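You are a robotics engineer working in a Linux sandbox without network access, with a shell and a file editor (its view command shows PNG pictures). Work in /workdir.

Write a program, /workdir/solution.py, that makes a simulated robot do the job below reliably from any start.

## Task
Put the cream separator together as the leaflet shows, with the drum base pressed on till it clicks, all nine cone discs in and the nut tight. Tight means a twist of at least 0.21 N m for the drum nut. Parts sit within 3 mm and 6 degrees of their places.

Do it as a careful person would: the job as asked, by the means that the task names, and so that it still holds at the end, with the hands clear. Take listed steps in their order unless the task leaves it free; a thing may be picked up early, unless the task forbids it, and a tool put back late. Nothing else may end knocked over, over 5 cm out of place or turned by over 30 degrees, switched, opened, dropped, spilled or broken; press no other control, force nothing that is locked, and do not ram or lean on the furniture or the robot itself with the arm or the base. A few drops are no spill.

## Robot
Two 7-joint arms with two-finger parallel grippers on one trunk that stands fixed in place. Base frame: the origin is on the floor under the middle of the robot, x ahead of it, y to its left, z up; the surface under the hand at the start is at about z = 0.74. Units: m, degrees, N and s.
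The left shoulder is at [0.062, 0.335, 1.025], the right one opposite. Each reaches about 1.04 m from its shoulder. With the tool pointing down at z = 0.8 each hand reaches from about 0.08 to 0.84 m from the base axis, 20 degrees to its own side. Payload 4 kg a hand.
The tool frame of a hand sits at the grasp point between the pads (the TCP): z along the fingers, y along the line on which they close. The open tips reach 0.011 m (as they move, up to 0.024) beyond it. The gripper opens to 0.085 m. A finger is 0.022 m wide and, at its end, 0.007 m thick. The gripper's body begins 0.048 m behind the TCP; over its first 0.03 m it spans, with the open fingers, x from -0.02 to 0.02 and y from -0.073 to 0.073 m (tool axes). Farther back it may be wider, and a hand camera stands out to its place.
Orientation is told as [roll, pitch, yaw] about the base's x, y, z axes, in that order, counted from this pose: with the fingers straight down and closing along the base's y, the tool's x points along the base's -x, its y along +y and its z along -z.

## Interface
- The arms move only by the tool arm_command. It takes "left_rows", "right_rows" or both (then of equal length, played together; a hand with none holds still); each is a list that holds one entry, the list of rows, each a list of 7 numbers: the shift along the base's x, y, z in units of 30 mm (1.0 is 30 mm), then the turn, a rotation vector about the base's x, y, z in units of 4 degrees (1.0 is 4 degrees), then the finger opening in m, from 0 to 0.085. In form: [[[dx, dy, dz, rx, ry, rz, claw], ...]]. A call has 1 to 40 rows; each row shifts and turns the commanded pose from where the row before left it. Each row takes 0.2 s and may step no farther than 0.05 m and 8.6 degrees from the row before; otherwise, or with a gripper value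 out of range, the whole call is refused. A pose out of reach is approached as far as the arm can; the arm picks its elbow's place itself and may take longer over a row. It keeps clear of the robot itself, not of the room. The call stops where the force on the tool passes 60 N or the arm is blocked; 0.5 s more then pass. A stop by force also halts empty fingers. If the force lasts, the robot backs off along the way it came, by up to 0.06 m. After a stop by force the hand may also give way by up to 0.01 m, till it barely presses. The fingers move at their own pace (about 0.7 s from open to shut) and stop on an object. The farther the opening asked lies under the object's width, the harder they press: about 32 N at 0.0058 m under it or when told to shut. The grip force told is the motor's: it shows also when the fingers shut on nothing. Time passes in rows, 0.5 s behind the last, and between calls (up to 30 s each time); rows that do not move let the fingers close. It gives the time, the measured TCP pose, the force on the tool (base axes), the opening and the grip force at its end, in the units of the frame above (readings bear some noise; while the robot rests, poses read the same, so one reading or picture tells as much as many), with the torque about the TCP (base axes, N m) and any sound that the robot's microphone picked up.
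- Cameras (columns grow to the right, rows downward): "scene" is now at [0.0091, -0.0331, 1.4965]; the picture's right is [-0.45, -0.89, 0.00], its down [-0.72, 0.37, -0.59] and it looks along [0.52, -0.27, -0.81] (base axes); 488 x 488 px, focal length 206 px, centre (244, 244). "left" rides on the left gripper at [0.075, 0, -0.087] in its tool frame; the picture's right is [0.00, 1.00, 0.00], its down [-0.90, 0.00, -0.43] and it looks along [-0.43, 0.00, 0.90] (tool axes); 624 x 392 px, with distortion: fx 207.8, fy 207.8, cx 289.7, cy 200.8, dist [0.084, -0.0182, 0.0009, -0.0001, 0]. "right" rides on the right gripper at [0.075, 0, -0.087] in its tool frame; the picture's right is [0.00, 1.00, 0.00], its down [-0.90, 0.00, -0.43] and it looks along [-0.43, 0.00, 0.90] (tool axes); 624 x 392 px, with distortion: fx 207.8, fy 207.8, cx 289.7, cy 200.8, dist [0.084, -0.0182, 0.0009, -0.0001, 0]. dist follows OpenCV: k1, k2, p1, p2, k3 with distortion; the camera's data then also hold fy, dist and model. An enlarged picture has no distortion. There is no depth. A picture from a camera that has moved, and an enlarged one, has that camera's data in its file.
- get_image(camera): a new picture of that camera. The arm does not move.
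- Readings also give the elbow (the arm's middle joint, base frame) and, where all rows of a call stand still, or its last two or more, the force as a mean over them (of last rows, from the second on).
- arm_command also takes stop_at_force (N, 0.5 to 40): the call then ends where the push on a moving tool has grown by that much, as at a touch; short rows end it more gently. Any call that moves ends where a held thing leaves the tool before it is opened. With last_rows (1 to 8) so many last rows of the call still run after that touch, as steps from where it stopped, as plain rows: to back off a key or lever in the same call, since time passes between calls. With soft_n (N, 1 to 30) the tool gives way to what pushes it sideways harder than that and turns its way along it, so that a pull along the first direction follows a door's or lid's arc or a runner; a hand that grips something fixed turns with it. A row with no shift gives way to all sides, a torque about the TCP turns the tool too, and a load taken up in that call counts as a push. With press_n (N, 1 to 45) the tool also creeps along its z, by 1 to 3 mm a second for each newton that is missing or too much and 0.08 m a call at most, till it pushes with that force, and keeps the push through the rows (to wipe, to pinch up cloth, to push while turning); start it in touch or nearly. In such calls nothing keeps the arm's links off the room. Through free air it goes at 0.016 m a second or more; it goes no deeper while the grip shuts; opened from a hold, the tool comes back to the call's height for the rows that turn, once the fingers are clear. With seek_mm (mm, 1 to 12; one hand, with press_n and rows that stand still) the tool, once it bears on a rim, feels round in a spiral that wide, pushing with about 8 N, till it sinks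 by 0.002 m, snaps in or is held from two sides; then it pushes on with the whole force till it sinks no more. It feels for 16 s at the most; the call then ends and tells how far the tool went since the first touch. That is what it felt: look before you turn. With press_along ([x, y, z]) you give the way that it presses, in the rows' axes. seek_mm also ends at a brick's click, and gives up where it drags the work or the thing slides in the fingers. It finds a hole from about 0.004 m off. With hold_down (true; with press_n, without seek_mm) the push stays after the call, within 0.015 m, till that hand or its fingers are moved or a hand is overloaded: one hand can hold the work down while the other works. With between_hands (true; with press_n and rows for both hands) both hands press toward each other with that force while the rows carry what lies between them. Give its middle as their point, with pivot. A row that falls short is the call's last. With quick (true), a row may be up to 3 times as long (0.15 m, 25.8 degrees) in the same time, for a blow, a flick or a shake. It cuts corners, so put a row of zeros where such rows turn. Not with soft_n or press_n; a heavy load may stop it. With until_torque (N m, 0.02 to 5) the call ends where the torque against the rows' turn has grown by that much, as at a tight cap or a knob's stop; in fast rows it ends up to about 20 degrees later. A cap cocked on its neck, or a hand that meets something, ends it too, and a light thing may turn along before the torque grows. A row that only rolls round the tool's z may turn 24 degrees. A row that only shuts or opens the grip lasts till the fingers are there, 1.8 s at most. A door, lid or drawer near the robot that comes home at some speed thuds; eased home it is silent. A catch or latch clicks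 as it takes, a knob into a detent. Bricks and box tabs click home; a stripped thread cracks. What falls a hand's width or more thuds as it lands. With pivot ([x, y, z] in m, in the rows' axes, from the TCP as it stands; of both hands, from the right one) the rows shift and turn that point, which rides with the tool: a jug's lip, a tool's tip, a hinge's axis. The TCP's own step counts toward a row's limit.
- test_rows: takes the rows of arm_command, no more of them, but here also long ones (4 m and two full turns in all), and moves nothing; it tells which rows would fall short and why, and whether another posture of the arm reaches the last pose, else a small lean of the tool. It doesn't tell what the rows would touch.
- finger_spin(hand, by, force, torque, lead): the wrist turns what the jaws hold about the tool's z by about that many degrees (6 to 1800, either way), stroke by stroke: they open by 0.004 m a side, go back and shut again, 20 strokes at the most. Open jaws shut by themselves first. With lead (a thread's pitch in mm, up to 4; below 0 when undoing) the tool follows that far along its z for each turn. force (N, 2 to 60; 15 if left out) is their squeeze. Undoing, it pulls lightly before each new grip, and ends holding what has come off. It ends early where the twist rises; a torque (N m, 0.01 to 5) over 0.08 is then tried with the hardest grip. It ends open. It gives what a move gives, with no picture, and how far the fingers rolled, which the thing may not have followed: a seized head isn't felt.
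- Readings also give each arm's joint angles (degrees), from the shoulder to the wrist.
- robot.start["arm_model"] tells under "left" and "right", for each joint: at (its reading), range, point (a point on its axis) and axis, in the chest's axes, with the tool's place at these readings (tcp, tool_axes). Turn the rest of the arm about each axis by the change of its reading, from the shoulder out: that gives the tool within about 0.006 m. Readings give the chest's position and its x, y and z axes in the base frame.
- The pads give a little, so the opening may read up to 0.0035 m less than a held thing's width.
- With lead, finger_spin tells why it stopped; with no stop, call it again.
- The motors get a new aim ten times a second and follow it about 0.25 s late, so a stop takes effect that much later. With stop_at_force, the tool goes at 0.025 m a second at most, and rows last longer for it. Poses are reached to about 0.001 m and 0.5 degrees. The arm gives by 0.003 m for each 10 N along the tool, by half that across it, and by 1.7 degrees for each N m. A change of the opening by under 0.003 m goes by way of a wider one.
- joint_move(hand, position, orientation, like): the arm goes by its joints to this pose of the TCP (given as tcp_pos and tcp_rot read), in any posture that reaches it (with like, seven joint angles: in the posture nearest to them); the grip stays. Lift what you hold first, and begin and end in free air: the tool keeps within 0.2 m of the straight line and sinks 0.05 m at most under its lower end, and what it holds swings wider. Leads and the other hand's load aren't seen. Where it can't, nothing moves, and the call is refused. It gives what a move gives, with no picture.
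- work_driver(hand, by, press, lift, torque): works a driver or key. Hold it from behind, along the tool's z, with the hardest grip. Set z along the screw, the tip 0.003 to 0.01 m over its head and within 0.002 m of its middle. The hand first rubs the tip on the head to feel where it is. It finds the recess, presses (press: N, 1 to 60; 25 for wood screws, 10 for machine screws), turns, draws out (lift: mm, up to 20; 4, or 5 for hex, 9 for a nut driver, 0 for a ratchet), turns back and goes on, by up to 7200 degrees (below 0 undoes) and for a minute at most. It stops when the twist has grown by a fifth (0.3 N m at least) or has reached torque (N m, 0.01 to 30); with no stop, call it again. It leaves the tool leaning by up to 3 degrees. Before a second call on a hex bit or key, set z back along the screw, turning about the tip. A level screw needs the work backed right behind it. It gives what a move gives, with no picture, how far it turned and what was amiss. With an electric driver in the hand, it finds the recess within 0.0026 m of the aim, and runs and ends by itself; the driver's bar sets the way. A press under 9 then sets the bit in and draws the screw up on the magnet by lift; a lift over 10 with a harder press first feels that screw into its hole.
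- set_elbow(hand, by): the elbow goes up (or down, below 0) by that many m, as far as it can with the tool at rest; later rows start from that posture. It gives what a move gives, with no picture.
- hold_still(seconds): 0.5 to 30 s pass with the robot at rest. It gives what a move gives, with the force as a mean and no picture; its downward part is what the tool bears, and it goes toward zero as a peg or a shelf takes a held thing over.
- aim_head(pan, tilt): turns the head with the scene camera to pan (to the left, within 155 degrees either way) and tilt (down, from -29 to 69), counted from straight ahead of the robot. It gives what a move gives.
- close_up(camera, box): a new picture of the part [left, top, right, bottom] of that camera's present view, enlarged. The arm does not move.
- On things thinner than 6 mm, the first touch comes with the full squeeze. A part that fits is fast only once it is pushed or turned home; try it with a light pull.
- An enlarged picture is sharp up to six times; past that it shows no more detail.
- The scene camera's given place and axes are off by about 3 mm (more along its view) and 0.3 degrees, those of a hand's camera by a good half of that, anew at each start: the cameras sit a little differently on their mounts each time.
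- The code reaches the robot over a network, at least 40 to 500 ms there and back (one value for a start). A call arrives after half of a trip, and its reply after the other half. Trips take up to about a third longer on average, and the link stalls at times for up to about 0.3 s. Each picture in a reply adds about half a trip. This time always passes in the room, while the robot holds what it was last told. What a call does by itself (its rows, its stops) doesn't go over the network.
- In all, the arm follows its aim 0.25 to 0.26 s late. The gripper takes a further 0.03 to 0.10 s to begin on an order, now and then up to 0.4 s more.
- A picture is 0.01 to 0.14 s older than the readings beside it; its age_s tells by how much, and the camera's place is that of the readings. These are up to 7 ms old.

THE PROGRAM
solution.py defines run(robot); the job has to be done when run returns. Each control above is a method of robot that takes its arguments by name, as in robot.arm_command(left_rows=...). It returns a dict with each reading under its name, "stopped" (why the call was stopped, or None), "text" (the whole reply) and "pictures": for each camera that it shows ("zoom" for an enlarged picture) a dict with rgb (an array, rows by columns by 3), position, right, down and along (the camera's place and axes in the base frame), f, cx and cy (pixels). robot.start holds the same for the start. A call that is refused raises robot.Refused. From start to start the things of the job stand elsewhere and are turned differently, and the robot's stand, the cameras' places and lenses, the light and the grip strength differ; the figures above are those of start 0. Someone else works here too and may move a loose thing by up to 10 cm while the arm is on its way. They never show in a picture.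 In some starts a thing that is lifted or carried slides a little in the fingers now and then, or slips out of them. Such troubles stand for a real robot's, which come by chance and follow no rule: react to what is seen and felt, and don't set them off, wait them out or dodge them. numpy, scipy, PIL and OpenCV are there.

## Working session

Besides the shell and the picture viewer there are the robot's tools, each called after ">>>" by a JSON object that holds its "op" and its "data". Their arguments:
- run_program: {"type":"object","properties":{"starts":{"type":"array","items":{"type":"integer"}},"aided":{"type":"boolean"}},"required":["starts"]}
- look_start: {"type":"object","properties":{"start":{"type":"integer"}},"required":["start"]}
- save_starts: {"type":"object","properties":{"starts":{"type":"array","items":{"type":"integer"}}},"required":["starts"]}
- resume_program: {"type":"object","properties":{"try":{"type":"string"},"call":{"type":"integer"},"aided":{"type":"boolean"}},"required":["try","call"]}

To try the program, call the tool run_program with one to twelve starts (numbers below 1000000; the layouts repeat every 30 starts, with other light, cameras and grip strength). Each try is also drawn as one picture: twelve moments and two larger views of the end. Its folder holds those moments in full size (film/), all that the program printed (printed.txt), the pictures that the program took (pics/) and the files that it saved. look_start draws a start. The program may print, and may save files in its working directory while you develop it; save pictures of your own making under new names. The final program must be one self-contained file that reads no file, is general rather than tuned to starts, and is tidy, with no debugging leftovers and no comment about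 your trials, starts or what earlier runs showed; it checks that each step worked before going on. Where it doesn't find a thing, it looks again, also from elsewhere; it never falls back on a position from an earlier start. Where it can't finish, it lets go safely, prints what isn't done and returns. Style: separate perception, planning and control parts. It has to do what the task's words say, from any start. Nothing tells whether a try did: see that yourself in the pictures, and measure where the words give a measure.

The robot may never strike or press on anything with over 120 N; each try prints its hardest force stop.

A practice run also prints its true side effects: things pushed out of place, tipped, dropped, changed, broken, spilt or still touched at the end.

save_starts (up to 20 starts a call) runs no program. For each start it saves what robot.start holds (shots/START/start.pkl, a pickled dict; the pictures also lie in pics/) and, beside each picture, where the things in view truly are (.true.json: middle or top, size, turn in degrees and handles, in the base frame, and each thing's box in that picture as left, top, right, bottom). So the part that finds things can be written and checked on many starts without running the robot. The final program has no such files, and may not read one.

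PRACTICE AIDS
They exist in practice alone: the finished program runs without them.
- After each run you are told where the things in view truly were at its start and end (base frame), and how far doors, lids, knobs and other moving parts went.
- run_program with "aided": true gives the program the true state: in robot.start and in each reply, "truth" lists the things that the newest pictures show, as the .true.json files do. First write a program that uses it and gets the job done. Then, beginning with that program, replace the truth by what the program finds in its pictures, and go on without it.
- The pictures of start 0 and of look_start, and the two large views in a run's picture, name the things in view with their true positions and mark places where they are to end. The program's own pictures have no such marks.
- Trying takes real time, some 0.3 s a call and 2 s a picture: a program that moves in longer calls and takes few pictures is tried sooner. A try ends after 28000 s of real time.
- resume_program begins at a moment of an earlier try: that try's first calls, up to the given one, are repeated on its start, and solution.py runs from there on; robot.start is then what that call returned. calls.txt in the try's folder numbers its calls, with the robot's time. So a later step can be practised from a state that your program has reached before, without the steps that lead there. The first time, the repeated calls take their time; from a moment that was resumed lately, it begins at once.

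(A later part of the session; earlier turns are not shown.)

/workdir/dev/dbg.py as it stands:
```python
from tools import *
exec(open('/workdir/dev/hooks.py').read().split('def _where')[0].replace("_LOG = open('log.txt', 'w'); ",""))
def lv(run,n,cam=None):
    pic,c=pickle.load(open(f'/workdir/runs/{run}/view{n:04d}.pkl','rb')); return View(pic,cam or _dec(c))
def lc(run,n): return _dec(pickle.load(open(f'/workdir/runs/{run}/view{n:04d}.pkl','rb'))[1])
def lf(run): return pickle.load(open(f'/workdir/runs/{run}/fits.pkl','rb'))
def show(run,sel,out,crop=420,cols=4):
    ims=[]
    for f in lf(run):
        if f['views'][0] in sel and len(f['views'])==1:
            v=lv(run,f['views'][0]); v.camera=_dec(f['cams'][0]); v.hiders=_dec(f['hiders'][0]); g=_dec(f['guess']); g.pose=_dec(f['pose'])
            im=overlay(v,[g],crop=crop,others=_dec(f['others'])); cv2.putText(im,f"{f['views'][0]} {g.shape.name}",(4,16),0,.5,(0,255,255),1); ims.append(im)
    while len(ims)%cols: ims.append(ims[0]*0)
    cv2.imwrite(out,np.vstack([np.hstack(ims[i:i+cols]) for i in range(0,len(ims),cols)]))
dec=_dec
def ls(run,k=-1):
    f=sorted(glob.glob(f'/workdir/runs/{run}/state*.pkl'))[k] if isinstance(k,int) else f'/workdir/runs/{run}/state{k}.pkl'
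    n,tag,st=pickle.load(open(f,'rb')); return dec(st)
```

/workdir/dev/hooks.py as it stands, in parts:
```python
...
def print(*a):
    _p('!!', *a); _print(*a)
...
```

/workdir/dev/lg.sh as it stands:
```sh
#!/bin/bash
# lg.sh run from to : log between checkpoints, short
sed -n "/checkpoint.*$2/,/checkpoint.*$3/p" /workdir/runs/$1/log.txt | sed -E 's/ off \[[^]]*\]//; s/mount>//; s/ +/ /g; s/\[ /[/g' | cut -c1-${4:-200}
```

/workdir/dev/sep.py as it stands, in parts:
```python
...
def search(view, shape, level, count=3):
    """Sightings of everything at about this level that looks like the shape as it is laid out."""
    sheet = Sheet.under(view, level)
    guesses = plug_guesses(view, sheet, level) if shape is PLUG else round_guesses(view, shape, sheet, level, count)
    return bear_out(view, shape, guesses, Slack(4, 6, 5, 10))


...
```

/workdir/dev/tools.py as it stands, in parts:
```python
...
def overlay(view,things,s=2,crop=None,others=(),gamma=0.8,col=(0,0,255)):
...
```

```bash
cd /workdir/dev; sed -E 's/ +/ /g; s/>command//' ../runs/016_start1/log.txt | cut -c1-240 | head -64
```

```text
right [0.42, -0.23, -4.83, -0.07, 0.05, -0.07]
left [1.07, -1.52, 0.66, 0.02, -0.01, -0.08]
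== checkpoint 329 plug
330 870s to_see>travel>travel r [ 393.2 -639.2 872.4] [ -1 0 -106] F [-0.6 0.1 -0.7] w85.0 q [ 11 99 -7 51 124] 
!! Setback: the right arm did not get there: out of reach.
== checkpoint 330 plug
331 872s to_see>travel>travel r [ 477.4 -617.6 854.5] [ 0 0 -105] F [ 0.1 -0.3 0.1] w85.0 q [ 9 90 -7 53 116] 
 fit measure [332] plug (456.4,-557.3,760.6 t101.2 h132.0) step [ 0.4 0.9 0.9 1.2 -0.5 -0.4] m0.93 s0.91
333 880s ine_up>travel>travel r [ 510.9 -613.9 837.2] [ 0 -26 134] F [-0.6 0.1 -0.4] w70.6 q [ 36 50 -32 100 4] 
334 881s up>travel>travel>raise_elbow set_elbow r [ 511.2 -613.9 836.9] [ 0 -26 134] F [ 0.4 -0.5 -0.2] w70.6 q [ 15 49 -16 97 -4] {'by': 0.02280126599267942} 
 fit measure [335] plug (456.0,-556.5,761.8 t102.2 h132.5) step [-0.3 0.8 0.6 0.6 0.7 -0.1] m0.97 s0.84
336 882s elsewhere>take>glide r [ 509.4 -613.4 822.3] [ -1 -27 134] F [-0.2 -0.4 0.3] w43.3 q [ 15 48 -16 96 -4] 
337 885s _elsewhere>take>feel r [ 509.4 -612.3 771.7] [ -1 -27 134] F [ 0.4 -0.6 -0.5] w43.3 q [ 14 50 -17 91 -4] {'stop_at_force': 5.0} 
338 886s lsewhere>take>settle r [ 510.2 -613. 771.8] [ 0 -27 134] F [-0.6 0.3 -0.2] w43.3 q [ 14 50 -16 91 -4] 
339 888s _elsewhere>take>feel r [ 510. -613.3 767.1] [ 0 -27 134] F [-0.1 0.3 0.8] w43.3 q [ 14 50 -17 91 -3] {'stop_at_force': 2.5} stopped in row 7 (right hand): TOUCH; 
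340 890s ere>take>set_fingers r [ 509.8 -613.3 766.8] [ 0 -27 133] F [ 0.3 0. -0.8] w33.9 q [ 14 50 -17 91 -4] 
341 894s t_down>travel>travel r [ 479.5 -507. 819.3] [ 0 -18 180] F [ 0.1 -0.5 -1.1] w33.9 q [ 8 84 1 66 20] 
 fit measure_load [342] plug (403.1,-506.6,801.2 t92.3 h-163.0) step [ 0.1 0. -1.1 -0.5 -0.6 -0.1] m0.97 s0.77
343 895s where>put_down>glide r [ 479.5 -507.1 819. ] [ 0 -18 180] F [-0.6 -0.9 0.1] w33.9 q [ 8 84 0 67 21] 
344 897s >put_down>lower>feel r [ 480.1 -506.4 798.1] [ 0 -18 180] F [ 0. 0.2 -0.7] w33.9 q [ 8 84 0 65 20] {'stop_at_force': 4.0} 
345 900s >put_down>lower>feel r [ 479.9 -506.2 773.9] [ 0 -18 180] F [-0.2 -0.3 4. ] w33.9 q [ 8 84 0 62 20] {'stop_at_force': 4.0} 
346 901s e>let_go>set_fingers r [ 479.9 -506.1 773.8] [ 0 -18 180] F [ 0.2 0.4 -0.2] w43.2 q [ 8 84 0 62 20] 
347 903s n>release>rise>glide r [ 480.3 -506.5 828.5] [ 0 -18 180] F [-0.6 -0.6 1. ] w43.2 q [ 8 83 1 69 20] 
348 905s ine_up>travel>travel r [ 483.5 -506.7 842.9] [ 0 -33 180] F [0.5 0.4 0. ] w70.0 q [ 9 65 3 91 19] 
 fit measure [349] plug (403.2,-505.7,756.4 t93.3 h-178.3) step [-0.1 -0.1 -0.4 0. 0.4 0. ] m0.95 s0.81
350 907s unt>fetch>take>glide r [ 483.1 -505.8 827.9] [ 0 -33 -180] F [0.1 0.3 0. ] w43.3 q [ 9 66 3 90 19] 
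351 910s ount>fetch>take>feel r [ 482.7 -505.3 778.2] [ 0 -33 179] F [ 0.3 -0.2 -0.7] w43.3 q [ 9 66 2 84 18] {'stop_at_force': 5.0} 
352 911s nt>fetch>take>settle r [ 483.7 -505.9 778.6] [ 0 -33 180] F [-0.5 -0.7 0.3] w43.3 q [ 9 66 2 85 18] 
353 913s ount>fetch>take>feel r [ 484.4 -506.1 772.5] [ 0 -33 180] F [-0.1 0.5 0. ] w43.3 q [ 9 66 2 84 18] {'stop_at_force': 2.5} stopped in row 7 (right hand): TOUCH; 
354 914s tch>take>set_fingers r [ 484.3 -506.3 773.3] [ 0 -33 180] F [0.5 0.8 2.4] w33.9 q [ 9 66 2 84 18] 
355 923s >stage>travel>travel r [ 490.9 -139.8 1094.4] [ 0 59 178] F [-0.2 0.6 1.2] w33.9 q [ -10 125 82 44 -113] 
356 924s >stage>travel>travel r [ 491.3 -140.4 1094.8] [ 0 60 178] F [-0.8 -0.2 -0.1] w33.9 q [ -10 126 84 45 -116] 
 fit measure_load [357] plug (512.5,-142.3,1014.8 t0.6 h-2.6) step [ 1.2 -0.9 0.1 -0.3 -0.4 0. ] m0.90 s0.70
 fit follow_stack [357] bowl (511.0,-141.9,921.6 t0.0 h177.4) step [-1.3 -0.9 -0.2 -0. 0. -0. ] m0.21 s0.60
358 929s to_see>travel>travel r [ 380.3 -8.2 1088.2] [ 0 0 -165] F [ 0.6 0.7 -0.7] w33.9 q [ -9 75 3 86 -33] 
 fit follow_stack [359] bowl (512.2,-141.5,921.8 t0.0 h177.4) step [-0.1 -0.5 0. 0. 0. -0. ] m0.17 s0.66
360 936s t_down>travel>travel r [ 484.3 -505.5 818.5] [ 0 -34 180] F [ 0.2 0.9 -0.1] w33.9 q [15 65 -2 89 22] 
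 fit measure_load [361] plug (403.2,-505.5,802.2 t93.0 h172.4) step [-0. 0.1 0.2 0.4 -0. 0. ] m0.95 s0.70
362 938s _back>put_down>glide r [ 484. -506.4 818.9] [ 1 -34 179] F [ 0.2 -0.8 -0.2] w33.9 q [15 65 -1 89 21] 
363 939s >put_down>lower>feel r [ 484.6 -505.6 797. ] [ 0 -34 179] F [-0.8 -0.6 -0.6] w33.9 q [15 66 -2 87 21] {'stop_at_force': 4.0} 
364 943s >put_down>lower>feel r [ 484.2 -506.2 773.8] [ 0 -34 179] F [-0.6 0.2 0.6] w33.9 q [15 66 -2 85 21] {'stop_at_force': 4.0} stopped in row 11 (right hand): TOUCH; 
365 944s e>let_go>set_fingers r [ 484.2 -506.3 773.7] [ 0 -34 179] F [-0.3 -0.4 0. ] w43.2 q [15 66 -2 85 20] 
366 946s n>release>rise>glide r [ 484.3 -506.7 829.9] [ 0 -34 179] F [-0.4 0.7 -0.1] w43.2 q [15 65 -1 90 21] 
367 952s to_see>travel>travel r [ 538.6 -140.7 1124.8] [ 0 0 180] F [-0.9 0.3 0.4] w85.1 q [ 4 54 -2 98 -20] 
 fit follow_stack [368] bowl (519.2,-151.8,921.7 t0.0 h177.4) step [-3.4 0.3 -0.1 0. -0. -0. ] m0.26 s0.90
 fit follow_stack [368] bowl (523.9,-141.8,921.8 t0.0 h177.4) step [-1.7 -0.8 -0. 0. 0. -0. ] m0.27 s0.93
 fit follow_stack [368] bowl (536.2,-151.7,921.8 t0.0 h177.4) step [ 1.6 0.3 0. -0. 0. -0. ] m0.20 s1.00
369 959s to_see>travel>travel r [ 305.5 -268. 1054.6] [ 0 0 -60] F [-1. -0.6 0.6] w85.1 q [ -4 111 0 76 107] 
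 fit follow_stack [370] bowl (336.3,-200.6,921.9 t0.0 h177.4) step [ 5. -0.8 0.1 0. -0. 0. ] m0.18 s0.98
 fit follow_stack [370] bowl (500.0,-145.2,922.0 t0.0 h177.4) step [ 4.8 0.3 0.2 -0. -0. 0. ] m0.31 s0.57
 fit follow_stack [370] bowl (473.0,-144.9,922.0 t0.0 h177.4) step [-3. 2.8 0.2 0. -0. -0. ] m0.28 s0.62
371 964s to_see>travel>travel r [ 455.3 95.7 1054.6] [ 0 0 15] F [0.5 0.7 0.8] w85.1 q [-23 48 15 93 140] 
 fit follow_stack [372] bowl (485.7,-115.7,921.9 t0.0 h177.4) step [-4.2 -3.6 0.1 -0. 0. -0. ] m0.25 s0.47
 fit follow_stack [372] bowl (503.0,-125.4,921.7 t0.0 h177.4) step [-2.9 2.7 -0.1 -0. -0. 0. ] m0.31 s0.37
 fit follow_stack [372] bowl (508.8,-121.1,921.6 t0.0 h177.4) step [ 1.9 -0. -0.2 0. 0. -0. ] m0.27 s0.37
!! Setback: the separator is not to be seen.
== checkpoint 372 plug
373 973s ine_up>travel>travel r [ 483.5 -507. 990. ] [ 0 -10 180] F [ 1.2 0.5 -0.2] w70.4 q [26 78 -8 83 30] 
374 975s ine_up>travel>travel r [ 483.6 -507.5 843.2] [ 0 -33 180] F [ 0.4 0.3 -1.3] w70.4 q [26 65 -8 91 28] 
 fit measure [375] plug (401.9,-506.4,756.4 t93.3 h-179.5) step [-1.1 -0. -1.3 0.1 0.2 0.1] m0.95 s0.81
376 977s unt>fetch>take>glide r [ 482.5 -506.3 828. ] [ 0 -34 180] F [0.4 0.4 0. ] w43.3 q [25 66 -8 90 27] 
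377 980s ount>fetch>take>feel r [ 482. -506.4 776.2] [ 0 -34 180] F [-1.1 -1.1 0.3] w43.3 q [24 67 -9 85 26] {'stop_at_force': 5.0} 
378 980s nt>fetch>take>settle r [ 482.2 -506.5 776.7] [ 0 -34 180] F [-0.5 0.3 0.1] w43.3 q [24 67 -9 85 26] 
379 982s ount>fetch>take>feel r [ 483.4 -505.7 772.3] [ 0 -33 180] F [-0.4 -0.7 1. ] w43.3 q [24 67 -9 84 26] {'stop_at_force': 2.5} stopped in row 6 (right hand): TOUCH; 
```

```bash
cd /workdir/dev; python3 - <<'E'
from dbg import *
ims=[]
st=ls('016_start1',0); b=st['bench']
for n in (357,359,368,370):
    v=lv('016_start1',n); im=overlay(v,[b.stack[-1]],others=b.stack[:-1]); ims.append(cv2.resize(im,(768,482),interpolation=cv2.INTER_AREA))
cv2.imwrite('/workdir/v/a.png',np.vstack([np.hstack(ims[:2]),np.hstack(ims[2:])]))
E
sed -n '325,332p' ../runs/016_start1/calls.txt | cut -c1-200; ./lg.sh 015_start1 'bowl' plug 200
```

```text
325 856.3 s close_up
326 857.7 s arm_command
327 860.3 s arm_command
328 862.0 s arm_command
329 862.2 s close_up
330 869.5 s arm_command
331 871.8 s arm_command
332 872.0 s close_up
== checkpoint 310 bowl
311 835s >hover>travel>travel>command r [574. -308.8 855.5] [0 0 -105] F [-0.1 0.1 -0.4] w70.2 q [-10 88 8 53 67] 
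 fit measure [312] bowl (576.2,-308.8,747.9 t0.1 h0.0) step [0.6 2.1 -0.2 0.2 0.2 0. ] m0.96 s0.93
313 837s unt>fetch>take>glide>command r [577.1 -309.4 842.4] [0 0 -105] F [0.2 -0.2 -0.9] w36.7 q [-10 88 8 52 67] 
314 840s ount>fetch>take>feel>command r [577.6 -310.1 787.3] [0 0 -105] F [1.2 -0.7 -0.3] w36.7 q [-9 90 9 45 66] {'stop_at_force': 5.0} 
315 842s tch>take>set_fingers>command r [576.8 -310. 787.3] [0 0 -105] F [-1.2 -1.1 -0.1] w19.4 q [-9 90 9 45 66] 
316 847s >stage>travel>travel>command r [513.9 -141.6 992.2] [0 0 -107] F [-0.3 0.5 -0.7] w19.4 q [-14 80 7 72 45] 
 fit measure_load [317] bowl (513.5,-140.7,952.9 t0.2 h-2.5) step [0.1 -0.3 -0.1 0.1 0.3 -0. ] m0.80 s0.78
 fit measure_load [317] bowl (513.5,-140.7,952.9 t0.2 h-2.5) step [0.1 -0.3 -0.1 0.1 0.3 -0. ] m0.80 s0.78
 fit follow_stack [317] float chamber (512.1,-140.2,895.1 t0.0 h177.4) step [0. 0. 0. 0. 0. 0.] m0.00 s0.00
318 850s to_see>travel>travel>command r [344.6 -190.6 1023.1] [0 0 -105] F [-0.2 -0.3 -1.6] w19.4 q [-16 107 1 69 48] 
 fit follow_stack [319] float chamber (512.1,-140.2,895.1 t0.0 h177.4) step [0. -0. 0. 0. -0. -0.] m0.93 s0.58
320 853s >stage>travel>travel>command r [512.7 -141.1 992.4] [0 0 -107] F [0. 0.5 -2.1] w18.2 q [-14 81 7 72 44] 
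 fit measure_load [321] bowl (512.5,-140.7,952.7 t0.3 h-2.5) step [0.1 -0.6 -0.4 -0.1 -0.3 0. ] m0.80 s0.78
 fit measure_load [321] bowl (512.5,-140.7,952.7 t0.3 h-2.5) step [0.1 -0.6 -0.4 -0.1 -0.3 0. ] m0.80 s0.78
322 854s t>insert>stage>glide>command r [513.2 -141. 992.5] [0 0 -107] F [-0.8 0.4 -1.9] w18.2 q [-14 80 7 73 44] 
323 856s nt>insert>lower>feel>command r [512.5 -141.9 975.5] [0 0 -107] F [-0.1 -0.2 -1.8] w18.2 q [-12 82 6 70 45] {'stop_at_force': 4.0} 
324 858s nt>insert>lower>feel>command r [512.9 -141.9 961.7] [0 0 -107] F [-0.6 -0.2 -0.1] w18.2 q [-12 84 6 68 45] {'stop_at_force': 4.0} stopped in row 7 (right hand): TOUCH; 
 fit measure_load [325] bowl (512.2,-141.1,921.8 t0.1 h-2.5) step [-0.2 0.4 -0.2 -0.1 -0. -0. ] m0.82 s0.78
 fit measure_load [325] bowl (512.2,-141.1,921.8 t0.1 h-2.5) step [-0.2 0.4 -0.2 -0.1 -0. -0. ] m0.82 s0.78
326 860s e>let_go>set_fingers>command r [512.9 -141.9 961.8] [0 0 -107] F [-0.1 0.4 -0.1] w27.1 q [-12 84 6 68 45] 
327 862s t>release>rise>glide>command r [513.5 -141.7 1041.3] [0 0 -107] F [-0.6 -0.6 -0.5] w27.1 q [-12 74 5 81 46] 
328 864s >release>set_fingers>command r [513.4 -141.7 1041.1] [0 0 -107] F [-0.1 -0.1 0.5] w85.4 q [-12 74 5 81 46] 
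 fit in_seat [329] bowl (512.3,-141.1,921.8 t0.1 h177.4) step [0.2 -0.8 -0.3 0.1 0. -0. ] m0.97 s0.94
## placed bowl (1.1,0.5,181.8 t0.0 h-0.0) right
== checkpoint 329 plug
```

View /workdir/v/a.png

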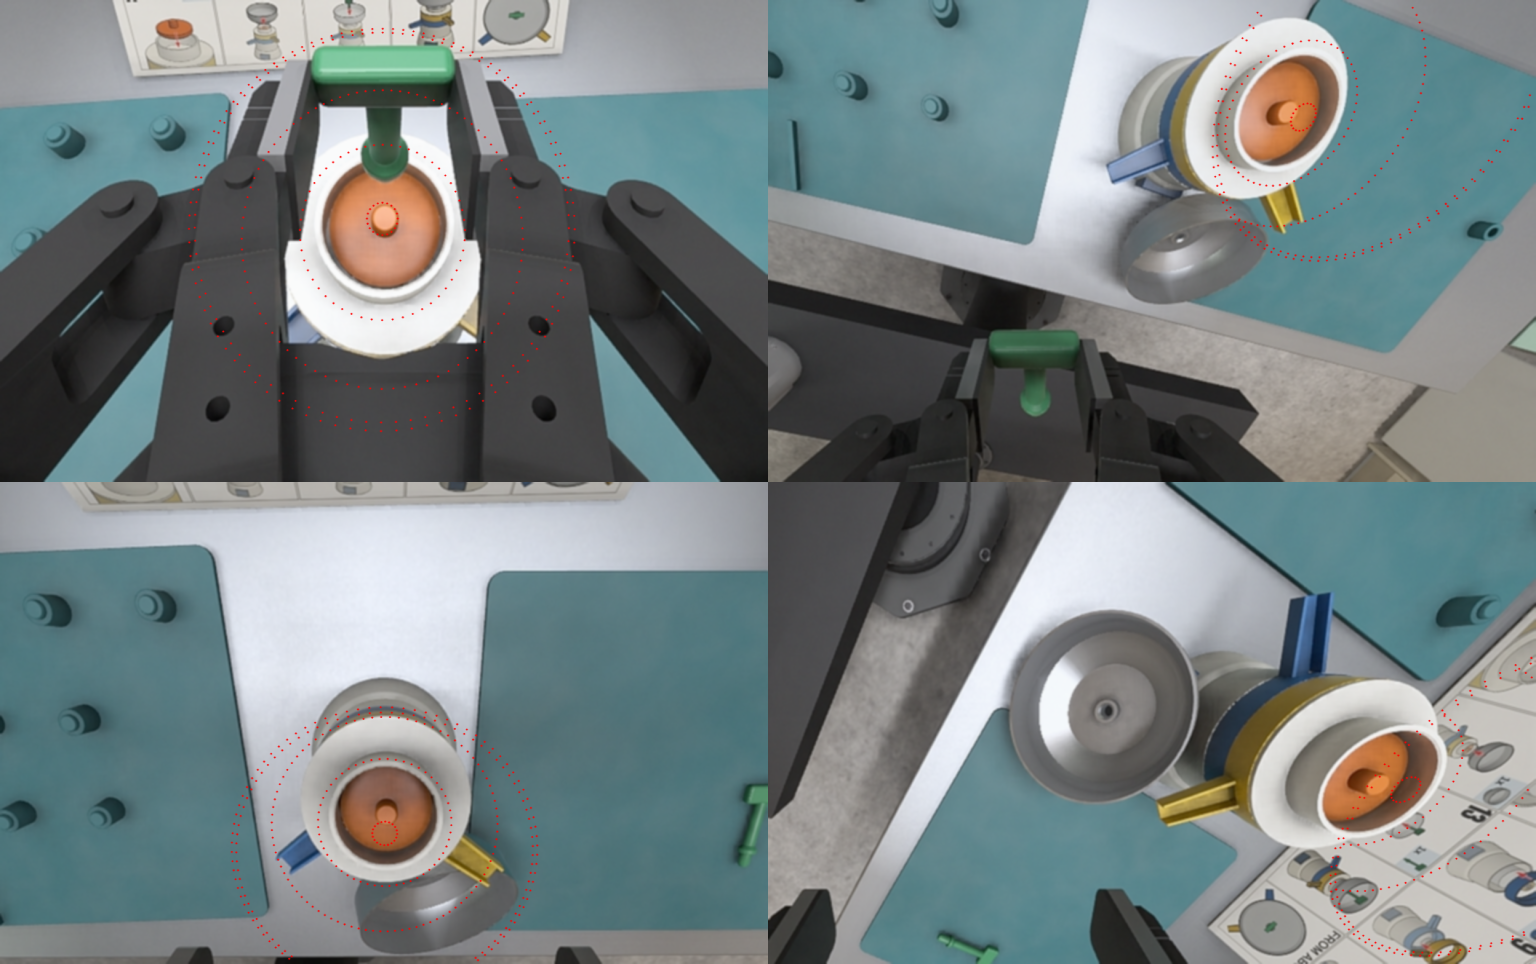

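```bash
cd /workdir/runs/016_start1; ls . film | head -60 | tr '\n' ' '; head -c 600 printed.txt; diff <(head -331 calls.txt) <(head -331 ../015_start1/calls.txt) | head -20; grep -a '^330 ' log.txt
```

```text
.: calls.txt film film.png fits.pkl log.txt pics printed.txt solution.py state0329.pkl state0330.pkl state0372.pkl state0400.pkl state0429.pkl state0458.pkl state0484.pkl view0332.pkl view0335.pkl view0342.pkl view0349.pkl view0357.pkl view0359.pkl view0361.pkl view0368.pkl view0370.pkl view0372.pkl view0375.pkl view0383.pkl view0385.pkl view0387.pkl view0396.pkl view0398.pkl view0400.pkl view0403.pkl view0413.pkl view0415.pkl view0417.pkl view0425.pkl view0427.pkl view0429.pkl view0432.pkl view0441.pkl view0443.pkl view0445.pkl view0454.pkl view0456.pkl view0458.pkl view0461.pkl view0468.pkl view0470.pkl view0472.pkl view0480.pkl view0482.pkl view0484.pkl view0488.pkl  film: 00_0s.png 01_53s.png 02_102s.png Setback: the right arm did not get there: out of reach.
Setback: the separator is not to be seen.
Setback: the separator is not to be seen.
Setback: the separator is not to be seen.
Setback: the separator is not to be seen.
Setback: the separator is not to be seen.
Setback: the plug left the fingers.
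FAILED Setback('the plug left the fingers')
4,329c4,329
< 4 13.2 s arm_command
< 5 13.3 s close_up
< 6 16.5 s arm_command
< 7 16.6 s close_up
< 8 19.9 s arm_command
< 9 20.1 s close_up
< 10 21.6 s aim_head
< 11 21.7 s close_up
< 12 53.0 s arm_command
< 13 53.1 s close_up
< 14 58.5 s arm_command
< 15 58.6 s close_up
< 16 67.5 s arm_command
< 17 67.5 s close_up
< 18 75.4 s arm_command
< 19 79.7 s arm_command
< 20 79.9 s close_up
< 21 86.5 s arm_command
< 22 86.6 s close_up
330 870s to_see>travel>travel>command  r [ 393.2 -639.2  872.4] [  -1    0 -106] F [-0.6  0.1 -0.7] w85.0 q [ 11  99  -7  51 124]  
```

View /workdir/runs/016_start1/film.png

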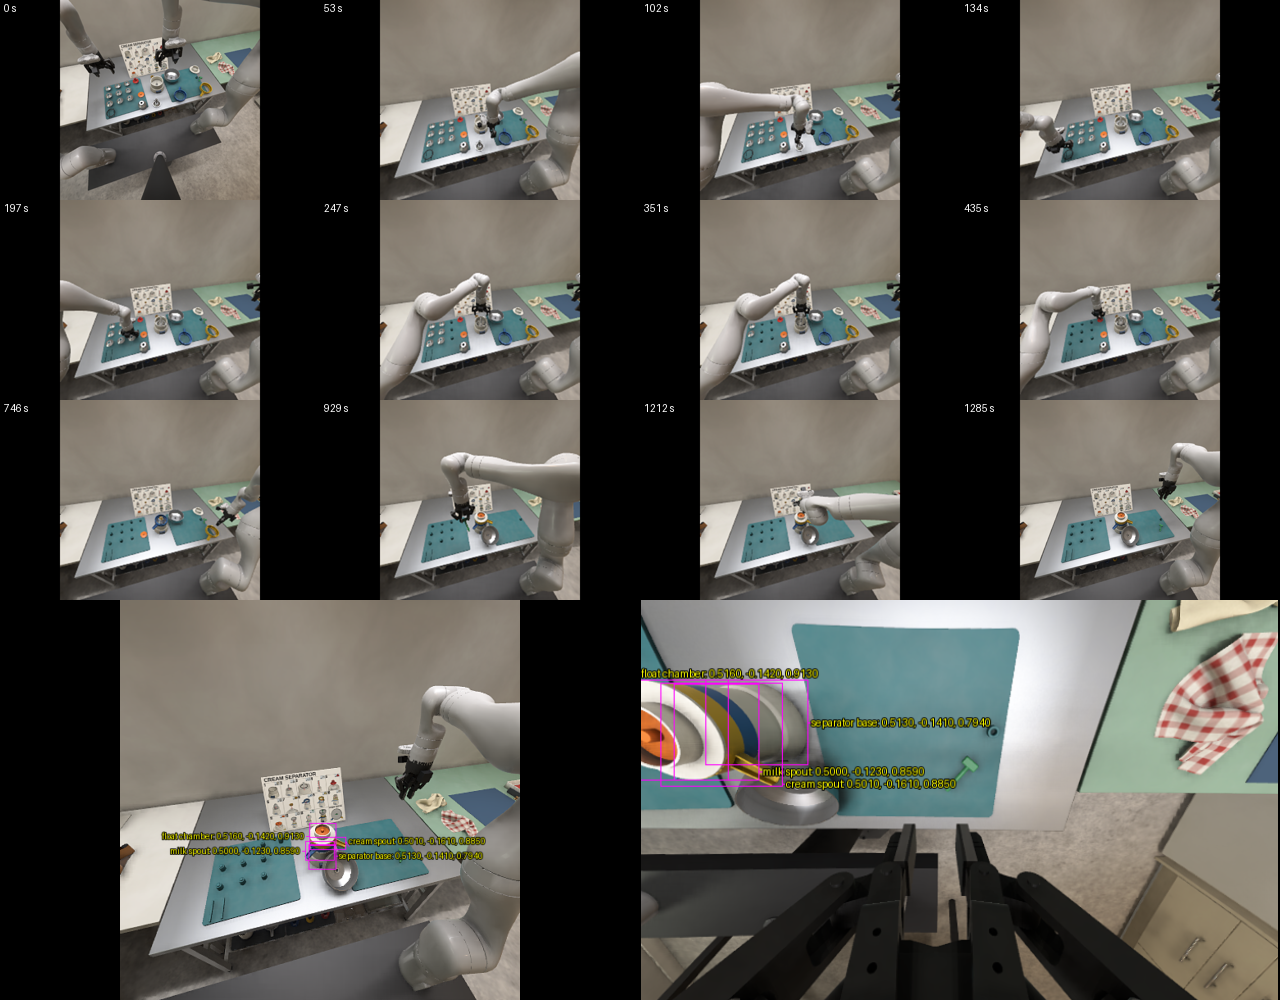

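```bash
cd /workdir/runs; grep -a -B9 -A1 'left the tool' 016_start1/log.txt | sed -E 's/ +/ /g; s/>command//' | cut -c1-250; grep -al 'left the tool' */log.txt */printed.txt; grep -a 'measure_load' 016_start1/log.txt | cut -c1-150; tail -5 016_start1/calls.txt
```

```text
489 1269s unt>fetch>take>glide r [ 481.3 -504.3 828.7] [ 0 -34 -179] F [ 0. 0.9 -0.2] w42.7 q [14 66 0 89 22] 
490 1272s ount>fetch>take>feel r [ 481.7 -503.7 777.9] [ 0 -33 -179] F [ 0.3 0.1 -1. ] w42.7 q [14 67 -1 84 21] {'stop_at_force': 5.0} 
491 1273s nt>fetch>take>settle r [ 481.8 -503.8 778.4] [ 0 -33 -179] F [-0.4 -0.3 0.8] w42.7 q [14 67 -1 84 21] 
492 1274s nt>fetch>take>settle r [ 480.7 -503.6 777.4] [ 0 -33 -180] F [-0.2 -0.8 -0.5] w42.7 q [14 68 -1 84 21] 
493 1275s nt>fetch>take>settle r [ 480.5 -504.7 778.3] [ 0 -33 -180] F [ 0.2 -0.6 -0.1] w42.7 q [14 68 -1 84 21] 
494 1276s nt>fetch>take>settle r [ 480.3 -503.6 777. ] [ 0 -33 -179] F [-0.6 0.4 -0.4] w42.7 q [14 68 -1 84 21] 
495 1277s nt>fetch>take>settle r [ 480.4 -504.7 778.6] [ 0 -33 -179] F [-0.1 0. 0. ] w42.7 q [14 68 -1 84 21] 
496 1279s ount>fetch>take>feel r [ 480.8 -504.1 772.6] [ 0 -33 -179] F [1. 0.4 1. ] w42.7 q [14 68 -1 83 21] {'stop_at_force': 2.5} stopped in row 7 (right hand): TOUCH; 
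497 1280s tch>take>set_fingers r [ 481. -504.4 773.5] [ 0 -33 -179] F [-0.7 -0.5 2.8] w34.0 q [14 68 -1 83 21] 
498 1285s >stage>travel>travel r [ 483.2 -457.4 1092. ] [ 0 0 -180] F [-0.3 1.3 -0.1] w25.8 q [11 77 -4 86 21] heard: thud stopped in row 20 (right hand): the held thing left the tool; the commanded pose is now the measured one
!! Setback: the plug left the fingers.
015_start2/log.txt
016_start1/log.txt
006_start1/printed.txt
   fit measure_load [342] plug (403.1,-506.6,801.2 t92.3 h-163.0) step [ 0.1  0.  -1.1 -0.5 -0.6 -0.1] m0.97 s0.77
   fit measure_load [357] plug (512.5,-142.3,1014.8 t0.6 h-2.6) step [ 1.2 -0.9  0.1 -0.3 -0.4  0. ] m0.90 s0.70
   fit measure_load [361] plug (403.2,-505.5,802.2 t93.0 h172.4) step [-0.   0.1  0.2  0.4 -0.   0. ] m0.95 s0.70
   fit measure_load [383] plug (512.3,-141.2,1015.6 t0.6 h-2.7) step [ 1.1 -0.2  0.3 -0.6 -0.4 -0.2] m0.92 s0.70
   fit measure_load [387] plug (402.3,-505.5,802.7 t93.0 h170.3) step [-0.   0.2  0.3  0.5 -0.1 -0.1] m0.96 s0.70
   fit measure_load [413] plug (512.6,-139.7,1015.5 t0.3 h-2.5) step [ 0.4 -0.2  0.5 -0.3  0.1  0. ] m0.90 s0.70
   fit measure_load [417] plug (400.7,-504.9,798.5 t90.3 h110.0) step [-0.3  0.2 -3.7  0.3 -2.8 -0.2] m0.94 s0.69
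   fit measure_load [441] plug (518.1,-140.6,1014.7 t3.7 h-2.4) step [ 5.9 -0.  -0.1 -0.1 -3.7  0. ] m0.91 s0.69
   fit measure_load [445] plug (400.1,-506.5,801.1 t92.9 h176.3) step [ 0.3  0.3 -0.3  0.1 -0.3  0. ] m0.97 s0.69
   fit measure_load [468] plug (513.1,-141.1,1015.4 t0.4 h-2.4) step [ 0.7  0.   0.9  0.1 -0.4 -0. ] m0.89 s0.70
   fit measure_load [472] plug (399.7,-507.6,801.0 t93.0 h176.7) step [-0.1 -0.1  0.1  0.2 -0.1 -0. ] m0.95 s0.70
494 1275.9 s arm_command
495 1276.9 s arm_command
496 1278.9 s arm_command
497 1280.0 s arm_command
498 1284.8 s arm_command
```

```bash
cd /workdir/runs; grep -a -i -B12 -A8 'left the' 00[2-6]_start1/printed.txt | cut -c1-200 | head -70; for r in 011_start0 011_start4 015_start1 015_start2; do echo $r; python3 - $r <<'E'
import sys,re
L=open(f'/workdir/runs/{sys.argv[1]}/log.txt').read().split('\n'); o=[]
for l in L:
    m=re.search(r'fit (measure_load|hold|measure_held|\w*load\w*) \[(\d+)\] ([a-z ]+) \(.*step \[([^\]]*)\]',l)
    if m:
        s=[float(x) for x in m[4].split()]
        if max(map(abs,s[:3]))>1.0 or max(map(abs,s[3:5]))>1.5: o.append(f'{m[2]} {m[3]} {s}')
print('\n'.join(dict.fromkeys(o)))
E
done
```

```text
006_start1/printed.txt-{'stopped': None, 'text': 'right hand would fall short: row 1, 2 (row 1: joint 6, 7 at its end (1 is at the shoulder); short by 0.001 m and 12.0 degrees; no clear posture reache
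006_start1/printed.txt-jmove left [-0.5  0.2 -0.1] [-0.0008 -0.1294 -0.217 ] [-16.7, 34.7, -19.3, 115.4, -75.1, 68.6, -34.1] None
006_start1/printed.txt-grip t 23.5 [ 0.4502 -0.2515  1.0803] [0.0, -0.1, -0.1] err [ 0.2 -1.5  0.3] F [0.3, 0.4, 0.1] T [0.01, 0.01, 0.02] w 0.085 0.1 q [-29.9, 20.4, -58.5, 85.3, 17.5, 83.9, 151.1] N
006_start1/printed.txt-grip t 25.8 [ 0.4502 -0.2515  1.0803] [0.0, -0.1, -0.1] err [ 0.2 -1.5  0.3] F [0.2, -0.6, 0.2] T [-0.03, -0.01, 0.01] w 0.058 0.1 q [-29.9, 20.4, -58.5, 85.3, 17.5, 83.9, 151.1
006_start1/printed.txt-grip t 28.3 [ 0.4502 -0.2515  1.0803] [0.0, -0.1, -0.1] err [ 0.2 -1.5  0.3] F [0.4, -1.2, 0.3] T [0.0, 0.0, 0.03] w 0.0278 0.0 q [-29.9, 20.4, -58.5, 85.3, 17.5, 83.9, 151.1] N
006_start1/printed.txt-grip t 30.8 [ 0.4502 -0.2515  1.0803] [0.0, -0.1, -0.1] err [ 0.2 -1.5  0.3] F [0.5, 0.4, -0.9] T [-0.01, -0.01, -0.02] w 0.0 18.1 q [-29.9, 20.4, -58.5, 85.3, 17.5, 83.9, 151.1
006_start1/printed.txt-grip t 35.1 [ 0.4502 -0.2502  1.0792] [-0.1, -0.2, -89.9] err [ 0.2 -0.2 -0.8] F [-0.9, 0.2, 0.3] T [-0.05, 0.02, 0.02] w 0.0851 0.0 q [-16.7, 15.6, -37.6, 85.6, 9.7, 82.2, 68.9
006_start1/printed.txt-grip t 37.6 [ 0.4503 -0.2502  1.0792] [-0.1, -0.2, -89.9] err [ 0.3 -0.2 -0.8] F [0.8, 0.0, 0.3] T [0.03, -0.01, -0.02] w 0.0585 0.1 q [-16.7, 15.6, -37.6, 85.6, 9.7, 82.2, 68.9
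006_start1/printed.txt-grip t 40.1 [ 0.4503 -0.2502  1.0792] [-0.1, -0.2, -89.9] err [ 0.3 -0.2 -0.8] F [-0.5, 0.3, 0.2] T [0.0, -0.03, 0.03] w 0.0284 0.0 q [-16.7, 15.6, -37.6, 85.6, 9.7, 82.2, 68.9]
006_start1/printed.txt-grip t 42.6 [ 0.4503 -0.2502  1.0792] [-0.1, -0.2, -89.9] err [ 0.3 -0.2 -0.8] F [-0.3, 0.2, 0.1] T [0.0, -0.03, 0.01] w 0.0 17.7 q [-16.7, 15.6, -37.6, 85.6, 9.7, 82.2, 68.9] N
006_start1/printed.txt-drum down t 52.0 [ 0.3479 -0.0903  0.8149] [-0.2, -0.1, -90.1] err [-0.3 -0.6 -0.3] F [-0.3, 0.3, 0.4] T [-0.03, 0.01, -0.01] w 0.0404 0.1 q [17.1, 34.0, -31.4, 117.2, 29.1, 36.
006_start1/printed.txt-closed t 53.4 [ 0.3481 -0.0903  0.8152] [-0.1, -0.1, -90.1] err [-0.1 -0.6  0. ] F [1.2, 0.1, 0.8] T [-0.06, -0.04, 0.04] w 0.0154 23.7 q [17.1, 34.0, -31.4, 117.3, 29.1, 36.7, 
006_start1/printed.txt:STOP stopped in row 8 (right hand): the held thing left the tool; the commanded pose is now the measured one [ 0.3482 -0.0897  0.99  ] [ 0.3479 -0.0909  0.968 ] , tilt: [-16.7, 
006_start1/printed.txt:stopped in row 8 (right hand): the held thing left the tool; the commanded pose is now the measured one
006_start1/printed.txt:lifted t 55.6 [ 0.3479 -0.0909  0.968 ] [0.1, 0.1, -90.0] err [0. 0. 0.] F [-0.9, 0.7, 0.4] T [-0.05, -0.05, 0.01] w 0.0002 18.6 q [7.1, 18.6, -42.0, 104.9, 14.1, 61.6, 35.7] st
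006_start1/printed.txt-show t 57.8 [ 0.45   -0.2489  1.0981] [0.1, 0.1, -90.0] err [ 0.   1.1 -1.9] F [-0.8, 0.2, 0.4] T [0.03, -0.01, 0.02] w 0.0002 19.0 q [-16.4, 15.0, -37.2, 82.7, 9.0, 85.2, 69.4]
006_start1/printed.txt-show t 60.2 [ 0.4524 -0.2207  1.2289] [0.1, 0.1, -90.0] err [ 2.4 -0.7 -1.1] F [0.3, -0.3, 0.0] T [-0.06, 0.01, 0.0] w 0.0002 19.8 q [-6.4, 18.6, -37.3, 53.6, 12.0, 110.8, 64.9]
006_start1/printed.txt-STOP stopped in row 5 (right hand): the force on the tool passed its limit at 67 N (the readings are from after the stop); the commanded pose is now the measured one [ 0.3482 -0
006_start1/printed.txt-stops so far: 1, the hardest at 67 N
006_start1/printed.txt-stopped in row 5 (right hand): the force on the tool passed its limit at 67 N (the readings are from after the stop); the commanded pose is now the measured one
006_start1/printed.txt-STOP stopped in row 1 (right hand): the force on the tool changed by as much as was asked; the commanded pose now lies on the row's line, as far along as the tool got [ 0.3482 -
006_start1/printed.txt-stops so far: 1, the hardest at 67 N
006_start1/printed.txt-stopped in row 1 (right hand): the force on the tool changed by as much as was asked; the commanded pose now lies on the row's line, as far along as the tool got
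011_start0
50 sealing ring [-0.2, -0.5, 0.4, -2.5, 0.0, 0.0]
011_start4
50 sealing ring [-0.1, -0.9, 0.7, -2.9, 0.2, -0.0]
205 top disc [1.1, -0.8, -0.6, 0.3, -0.1, -0.0]
268 cream spout [-0.5, -1.8, 0.3, -0.1, 0.1, -1.5]
015_start1
47 sealing ring [-0.4, -0.9, 0.9, -2.6, 0.3, -0.0]
109 cone disc [1.2, -0.2, 1.7, 3.9, -1.2, 0.0]
109 cone disc [1.2, -0.3, 1.8, 3.9, -1.3, 0.0]
139 cone disc [-0.5, -1.8, 0.6, -1.1, 0.7, -0.1]
139 cone disc [-0.4, -1.8, 0.7, -1.1, 0.7, -0.0]
253 milk spout [-1.3, 0.7, -0.5, 0.4, 0.3, 0.1]
253 milk spout [-1.2, 0.7, -0.5, 0.4, 0.2, 0.2]
268 cream spout [0.8, -0.4, -1.6, 0.1, -0.3, 0.8]
268 cream spout [0.8, -0.4, -1.7, 0.1, -0.3, 0.8]
340 plug [-1.3, 0.1, -0.2, 0.5, 0.3, 0.5]
340 plug [-1.1, -0.1, -3.3, -0.6, -2.4, 0.2]
015_start2
31 drum base [-1.2, -1.1, 0.4, -0.0, -0.1, -0.1]
47 sealing ring [1.4, 0.3, 2.3, 1.1, -5.6, -0.1]
47 sealing ring [1.4, 0.3, 2.3, 1.1, -5.7, -0.1]
129 cone disc [-1.5, -0.5, 0.4, -0.7, 2.1, 0.3]
129 cone disc [-1.5, -0.5, 0.4, -0.7, 2.1, 0.2]
145 cone disc [-1.2, -0.9, -0.0, -0.8, 2.1, -0.0]
145 cone disc [-1.2, -0.9, -0.1, -0.8, 2.2, -0.0]
```

```bash
cd /workdir/runs; ls 015_start1/pics | wc -l; ls 015_start1/pics | head -12 | tr '\n' ' '; awk '{print $4}' 015_start1/calls.txt | sort | uniq -c; ls -l --time-style=full-iso 015_start1/state*.pkl | awk '{print substr($7,1,8), $9}' | tr '\n' ' '; grep -a '^== ' -A1 015_start1/log.txt | grep -av '^--' | cut -c1-32 | paste - - | awk '{printf "%s %s %s | ", $3,$4,$(NF-1)}'; ./../dev/lg.sh 015_start1 'drum nut' 'milk' 260 | grep -a spin; ps aux --sort=-%cpu | head -4 | cut -c1-150
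```

```text
200
000_left.json 000_left.png 000_right.json 000_right.png 000_scene.json 000_scene.png 002_zoom.json 002_zoom.png 006_zoom.json 006_zoom.png 009_zoom.json 009_zoom.png       1 aim_head
    254 arm_command
     97 close_up
      3 finger_spin
03:33:24 015_start1/state0025.pkl 03:33:56 015_start1/state0040.pkl 03:34:35 015_start1/state0057.pkl 03:35:10 015_start1/state0072.pkl 03:35:48 015_start1/state0087.pkl 03:36:26 015_start1/state0102.pkl 03:37:05 015_start1/state0117.pkl 03:37:45 015_start1/state0132.pkl 03:38:22 015_start1/state0147.pkl 03:39:02 015_start1/state0162.pkl 03:39:45 015_start1/state0177.pkl 03:40:30 015_start1/state0192.pkl 03:41:11 015_start1/state0207.pkl 03:42:08 015_start1/state0223.pkl 03:52:21 015_start1/state0246.pkl 03:53:05 015_start1/state0261.pkl 03:53:46 015_start1/state0276.pkl 03:54:36 015_start1/state0295.pkl 03:55:08 015_start1/state0310.pkl 03:55:55 015_start1/state0329.pkl 03:56:17 015_start1/state0338.pkl 25 drum 103s | 40 sealing 135s | 57 cone 166s | 72 cone 195s | 87 cone 223s | 102 cone 252s | 117 cone 281s | 132 cone 311s | 147 cone 341s | 162 cone 372s | 177 cone 403s | 192 top 431s | 207 drum 461s | 223 drum 497s | 246 milk 713s | 261 cream 746s | 276 float 776s | 295 float 809s | 310 bowl 835s | 329 plug 870s | 338 plug be | 338 plug be | 338 plug 890s | 235 580s insert>screw_down>spin finger_spin r [514.2 -140.9 914.4] [-1 0 -8] F [0.4 -0.7 0.6] w46.9 q [66 90 -42 73 -175] {'by': 1200, 'torque': 0.33, 'lead': np.float64(1.5)} fingers rolled: 950.0 strokes: 6
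238 641s insert>screw_down>spin finger_spin r [514. -141.3 910.6] [0 0 2] F [0. 0.6 0.3] w45.9 q [49 90 -31 67 -174] {'by': 1200, 'torque': 0.33, 'lead': np.float64(1.5)} fingers rolled: 710.0 strokes: 5
241 705s insert>screw_down>spin finger_spin r [514. -141.2 909.1] [0 0 63] F [0.1 -0.4 -0.4] w45.9 q [32 90 -20 61 -122] {'by': 1200, 'torque': 0.33, 'lead': np.float64(1.5)} fingers rolled: 522.0 strokes: 6 stopped: the twist at the wrist rose to the torque a
USER       PID %CPU %MEM    VSZ   RSS TTY      STAT START   TIME COMMAND
root         1  0.2  0.3  65684 13300 ?        S<Ll 00:22   0:35 /process_api --firecracker-init --addr 0.0.0.0:2024 --max-ws-buffer-size 32768 --bloc
root      3104  0.2  0.0      0     0 ?        I    02:41   0:16 [kdamond.0]
```

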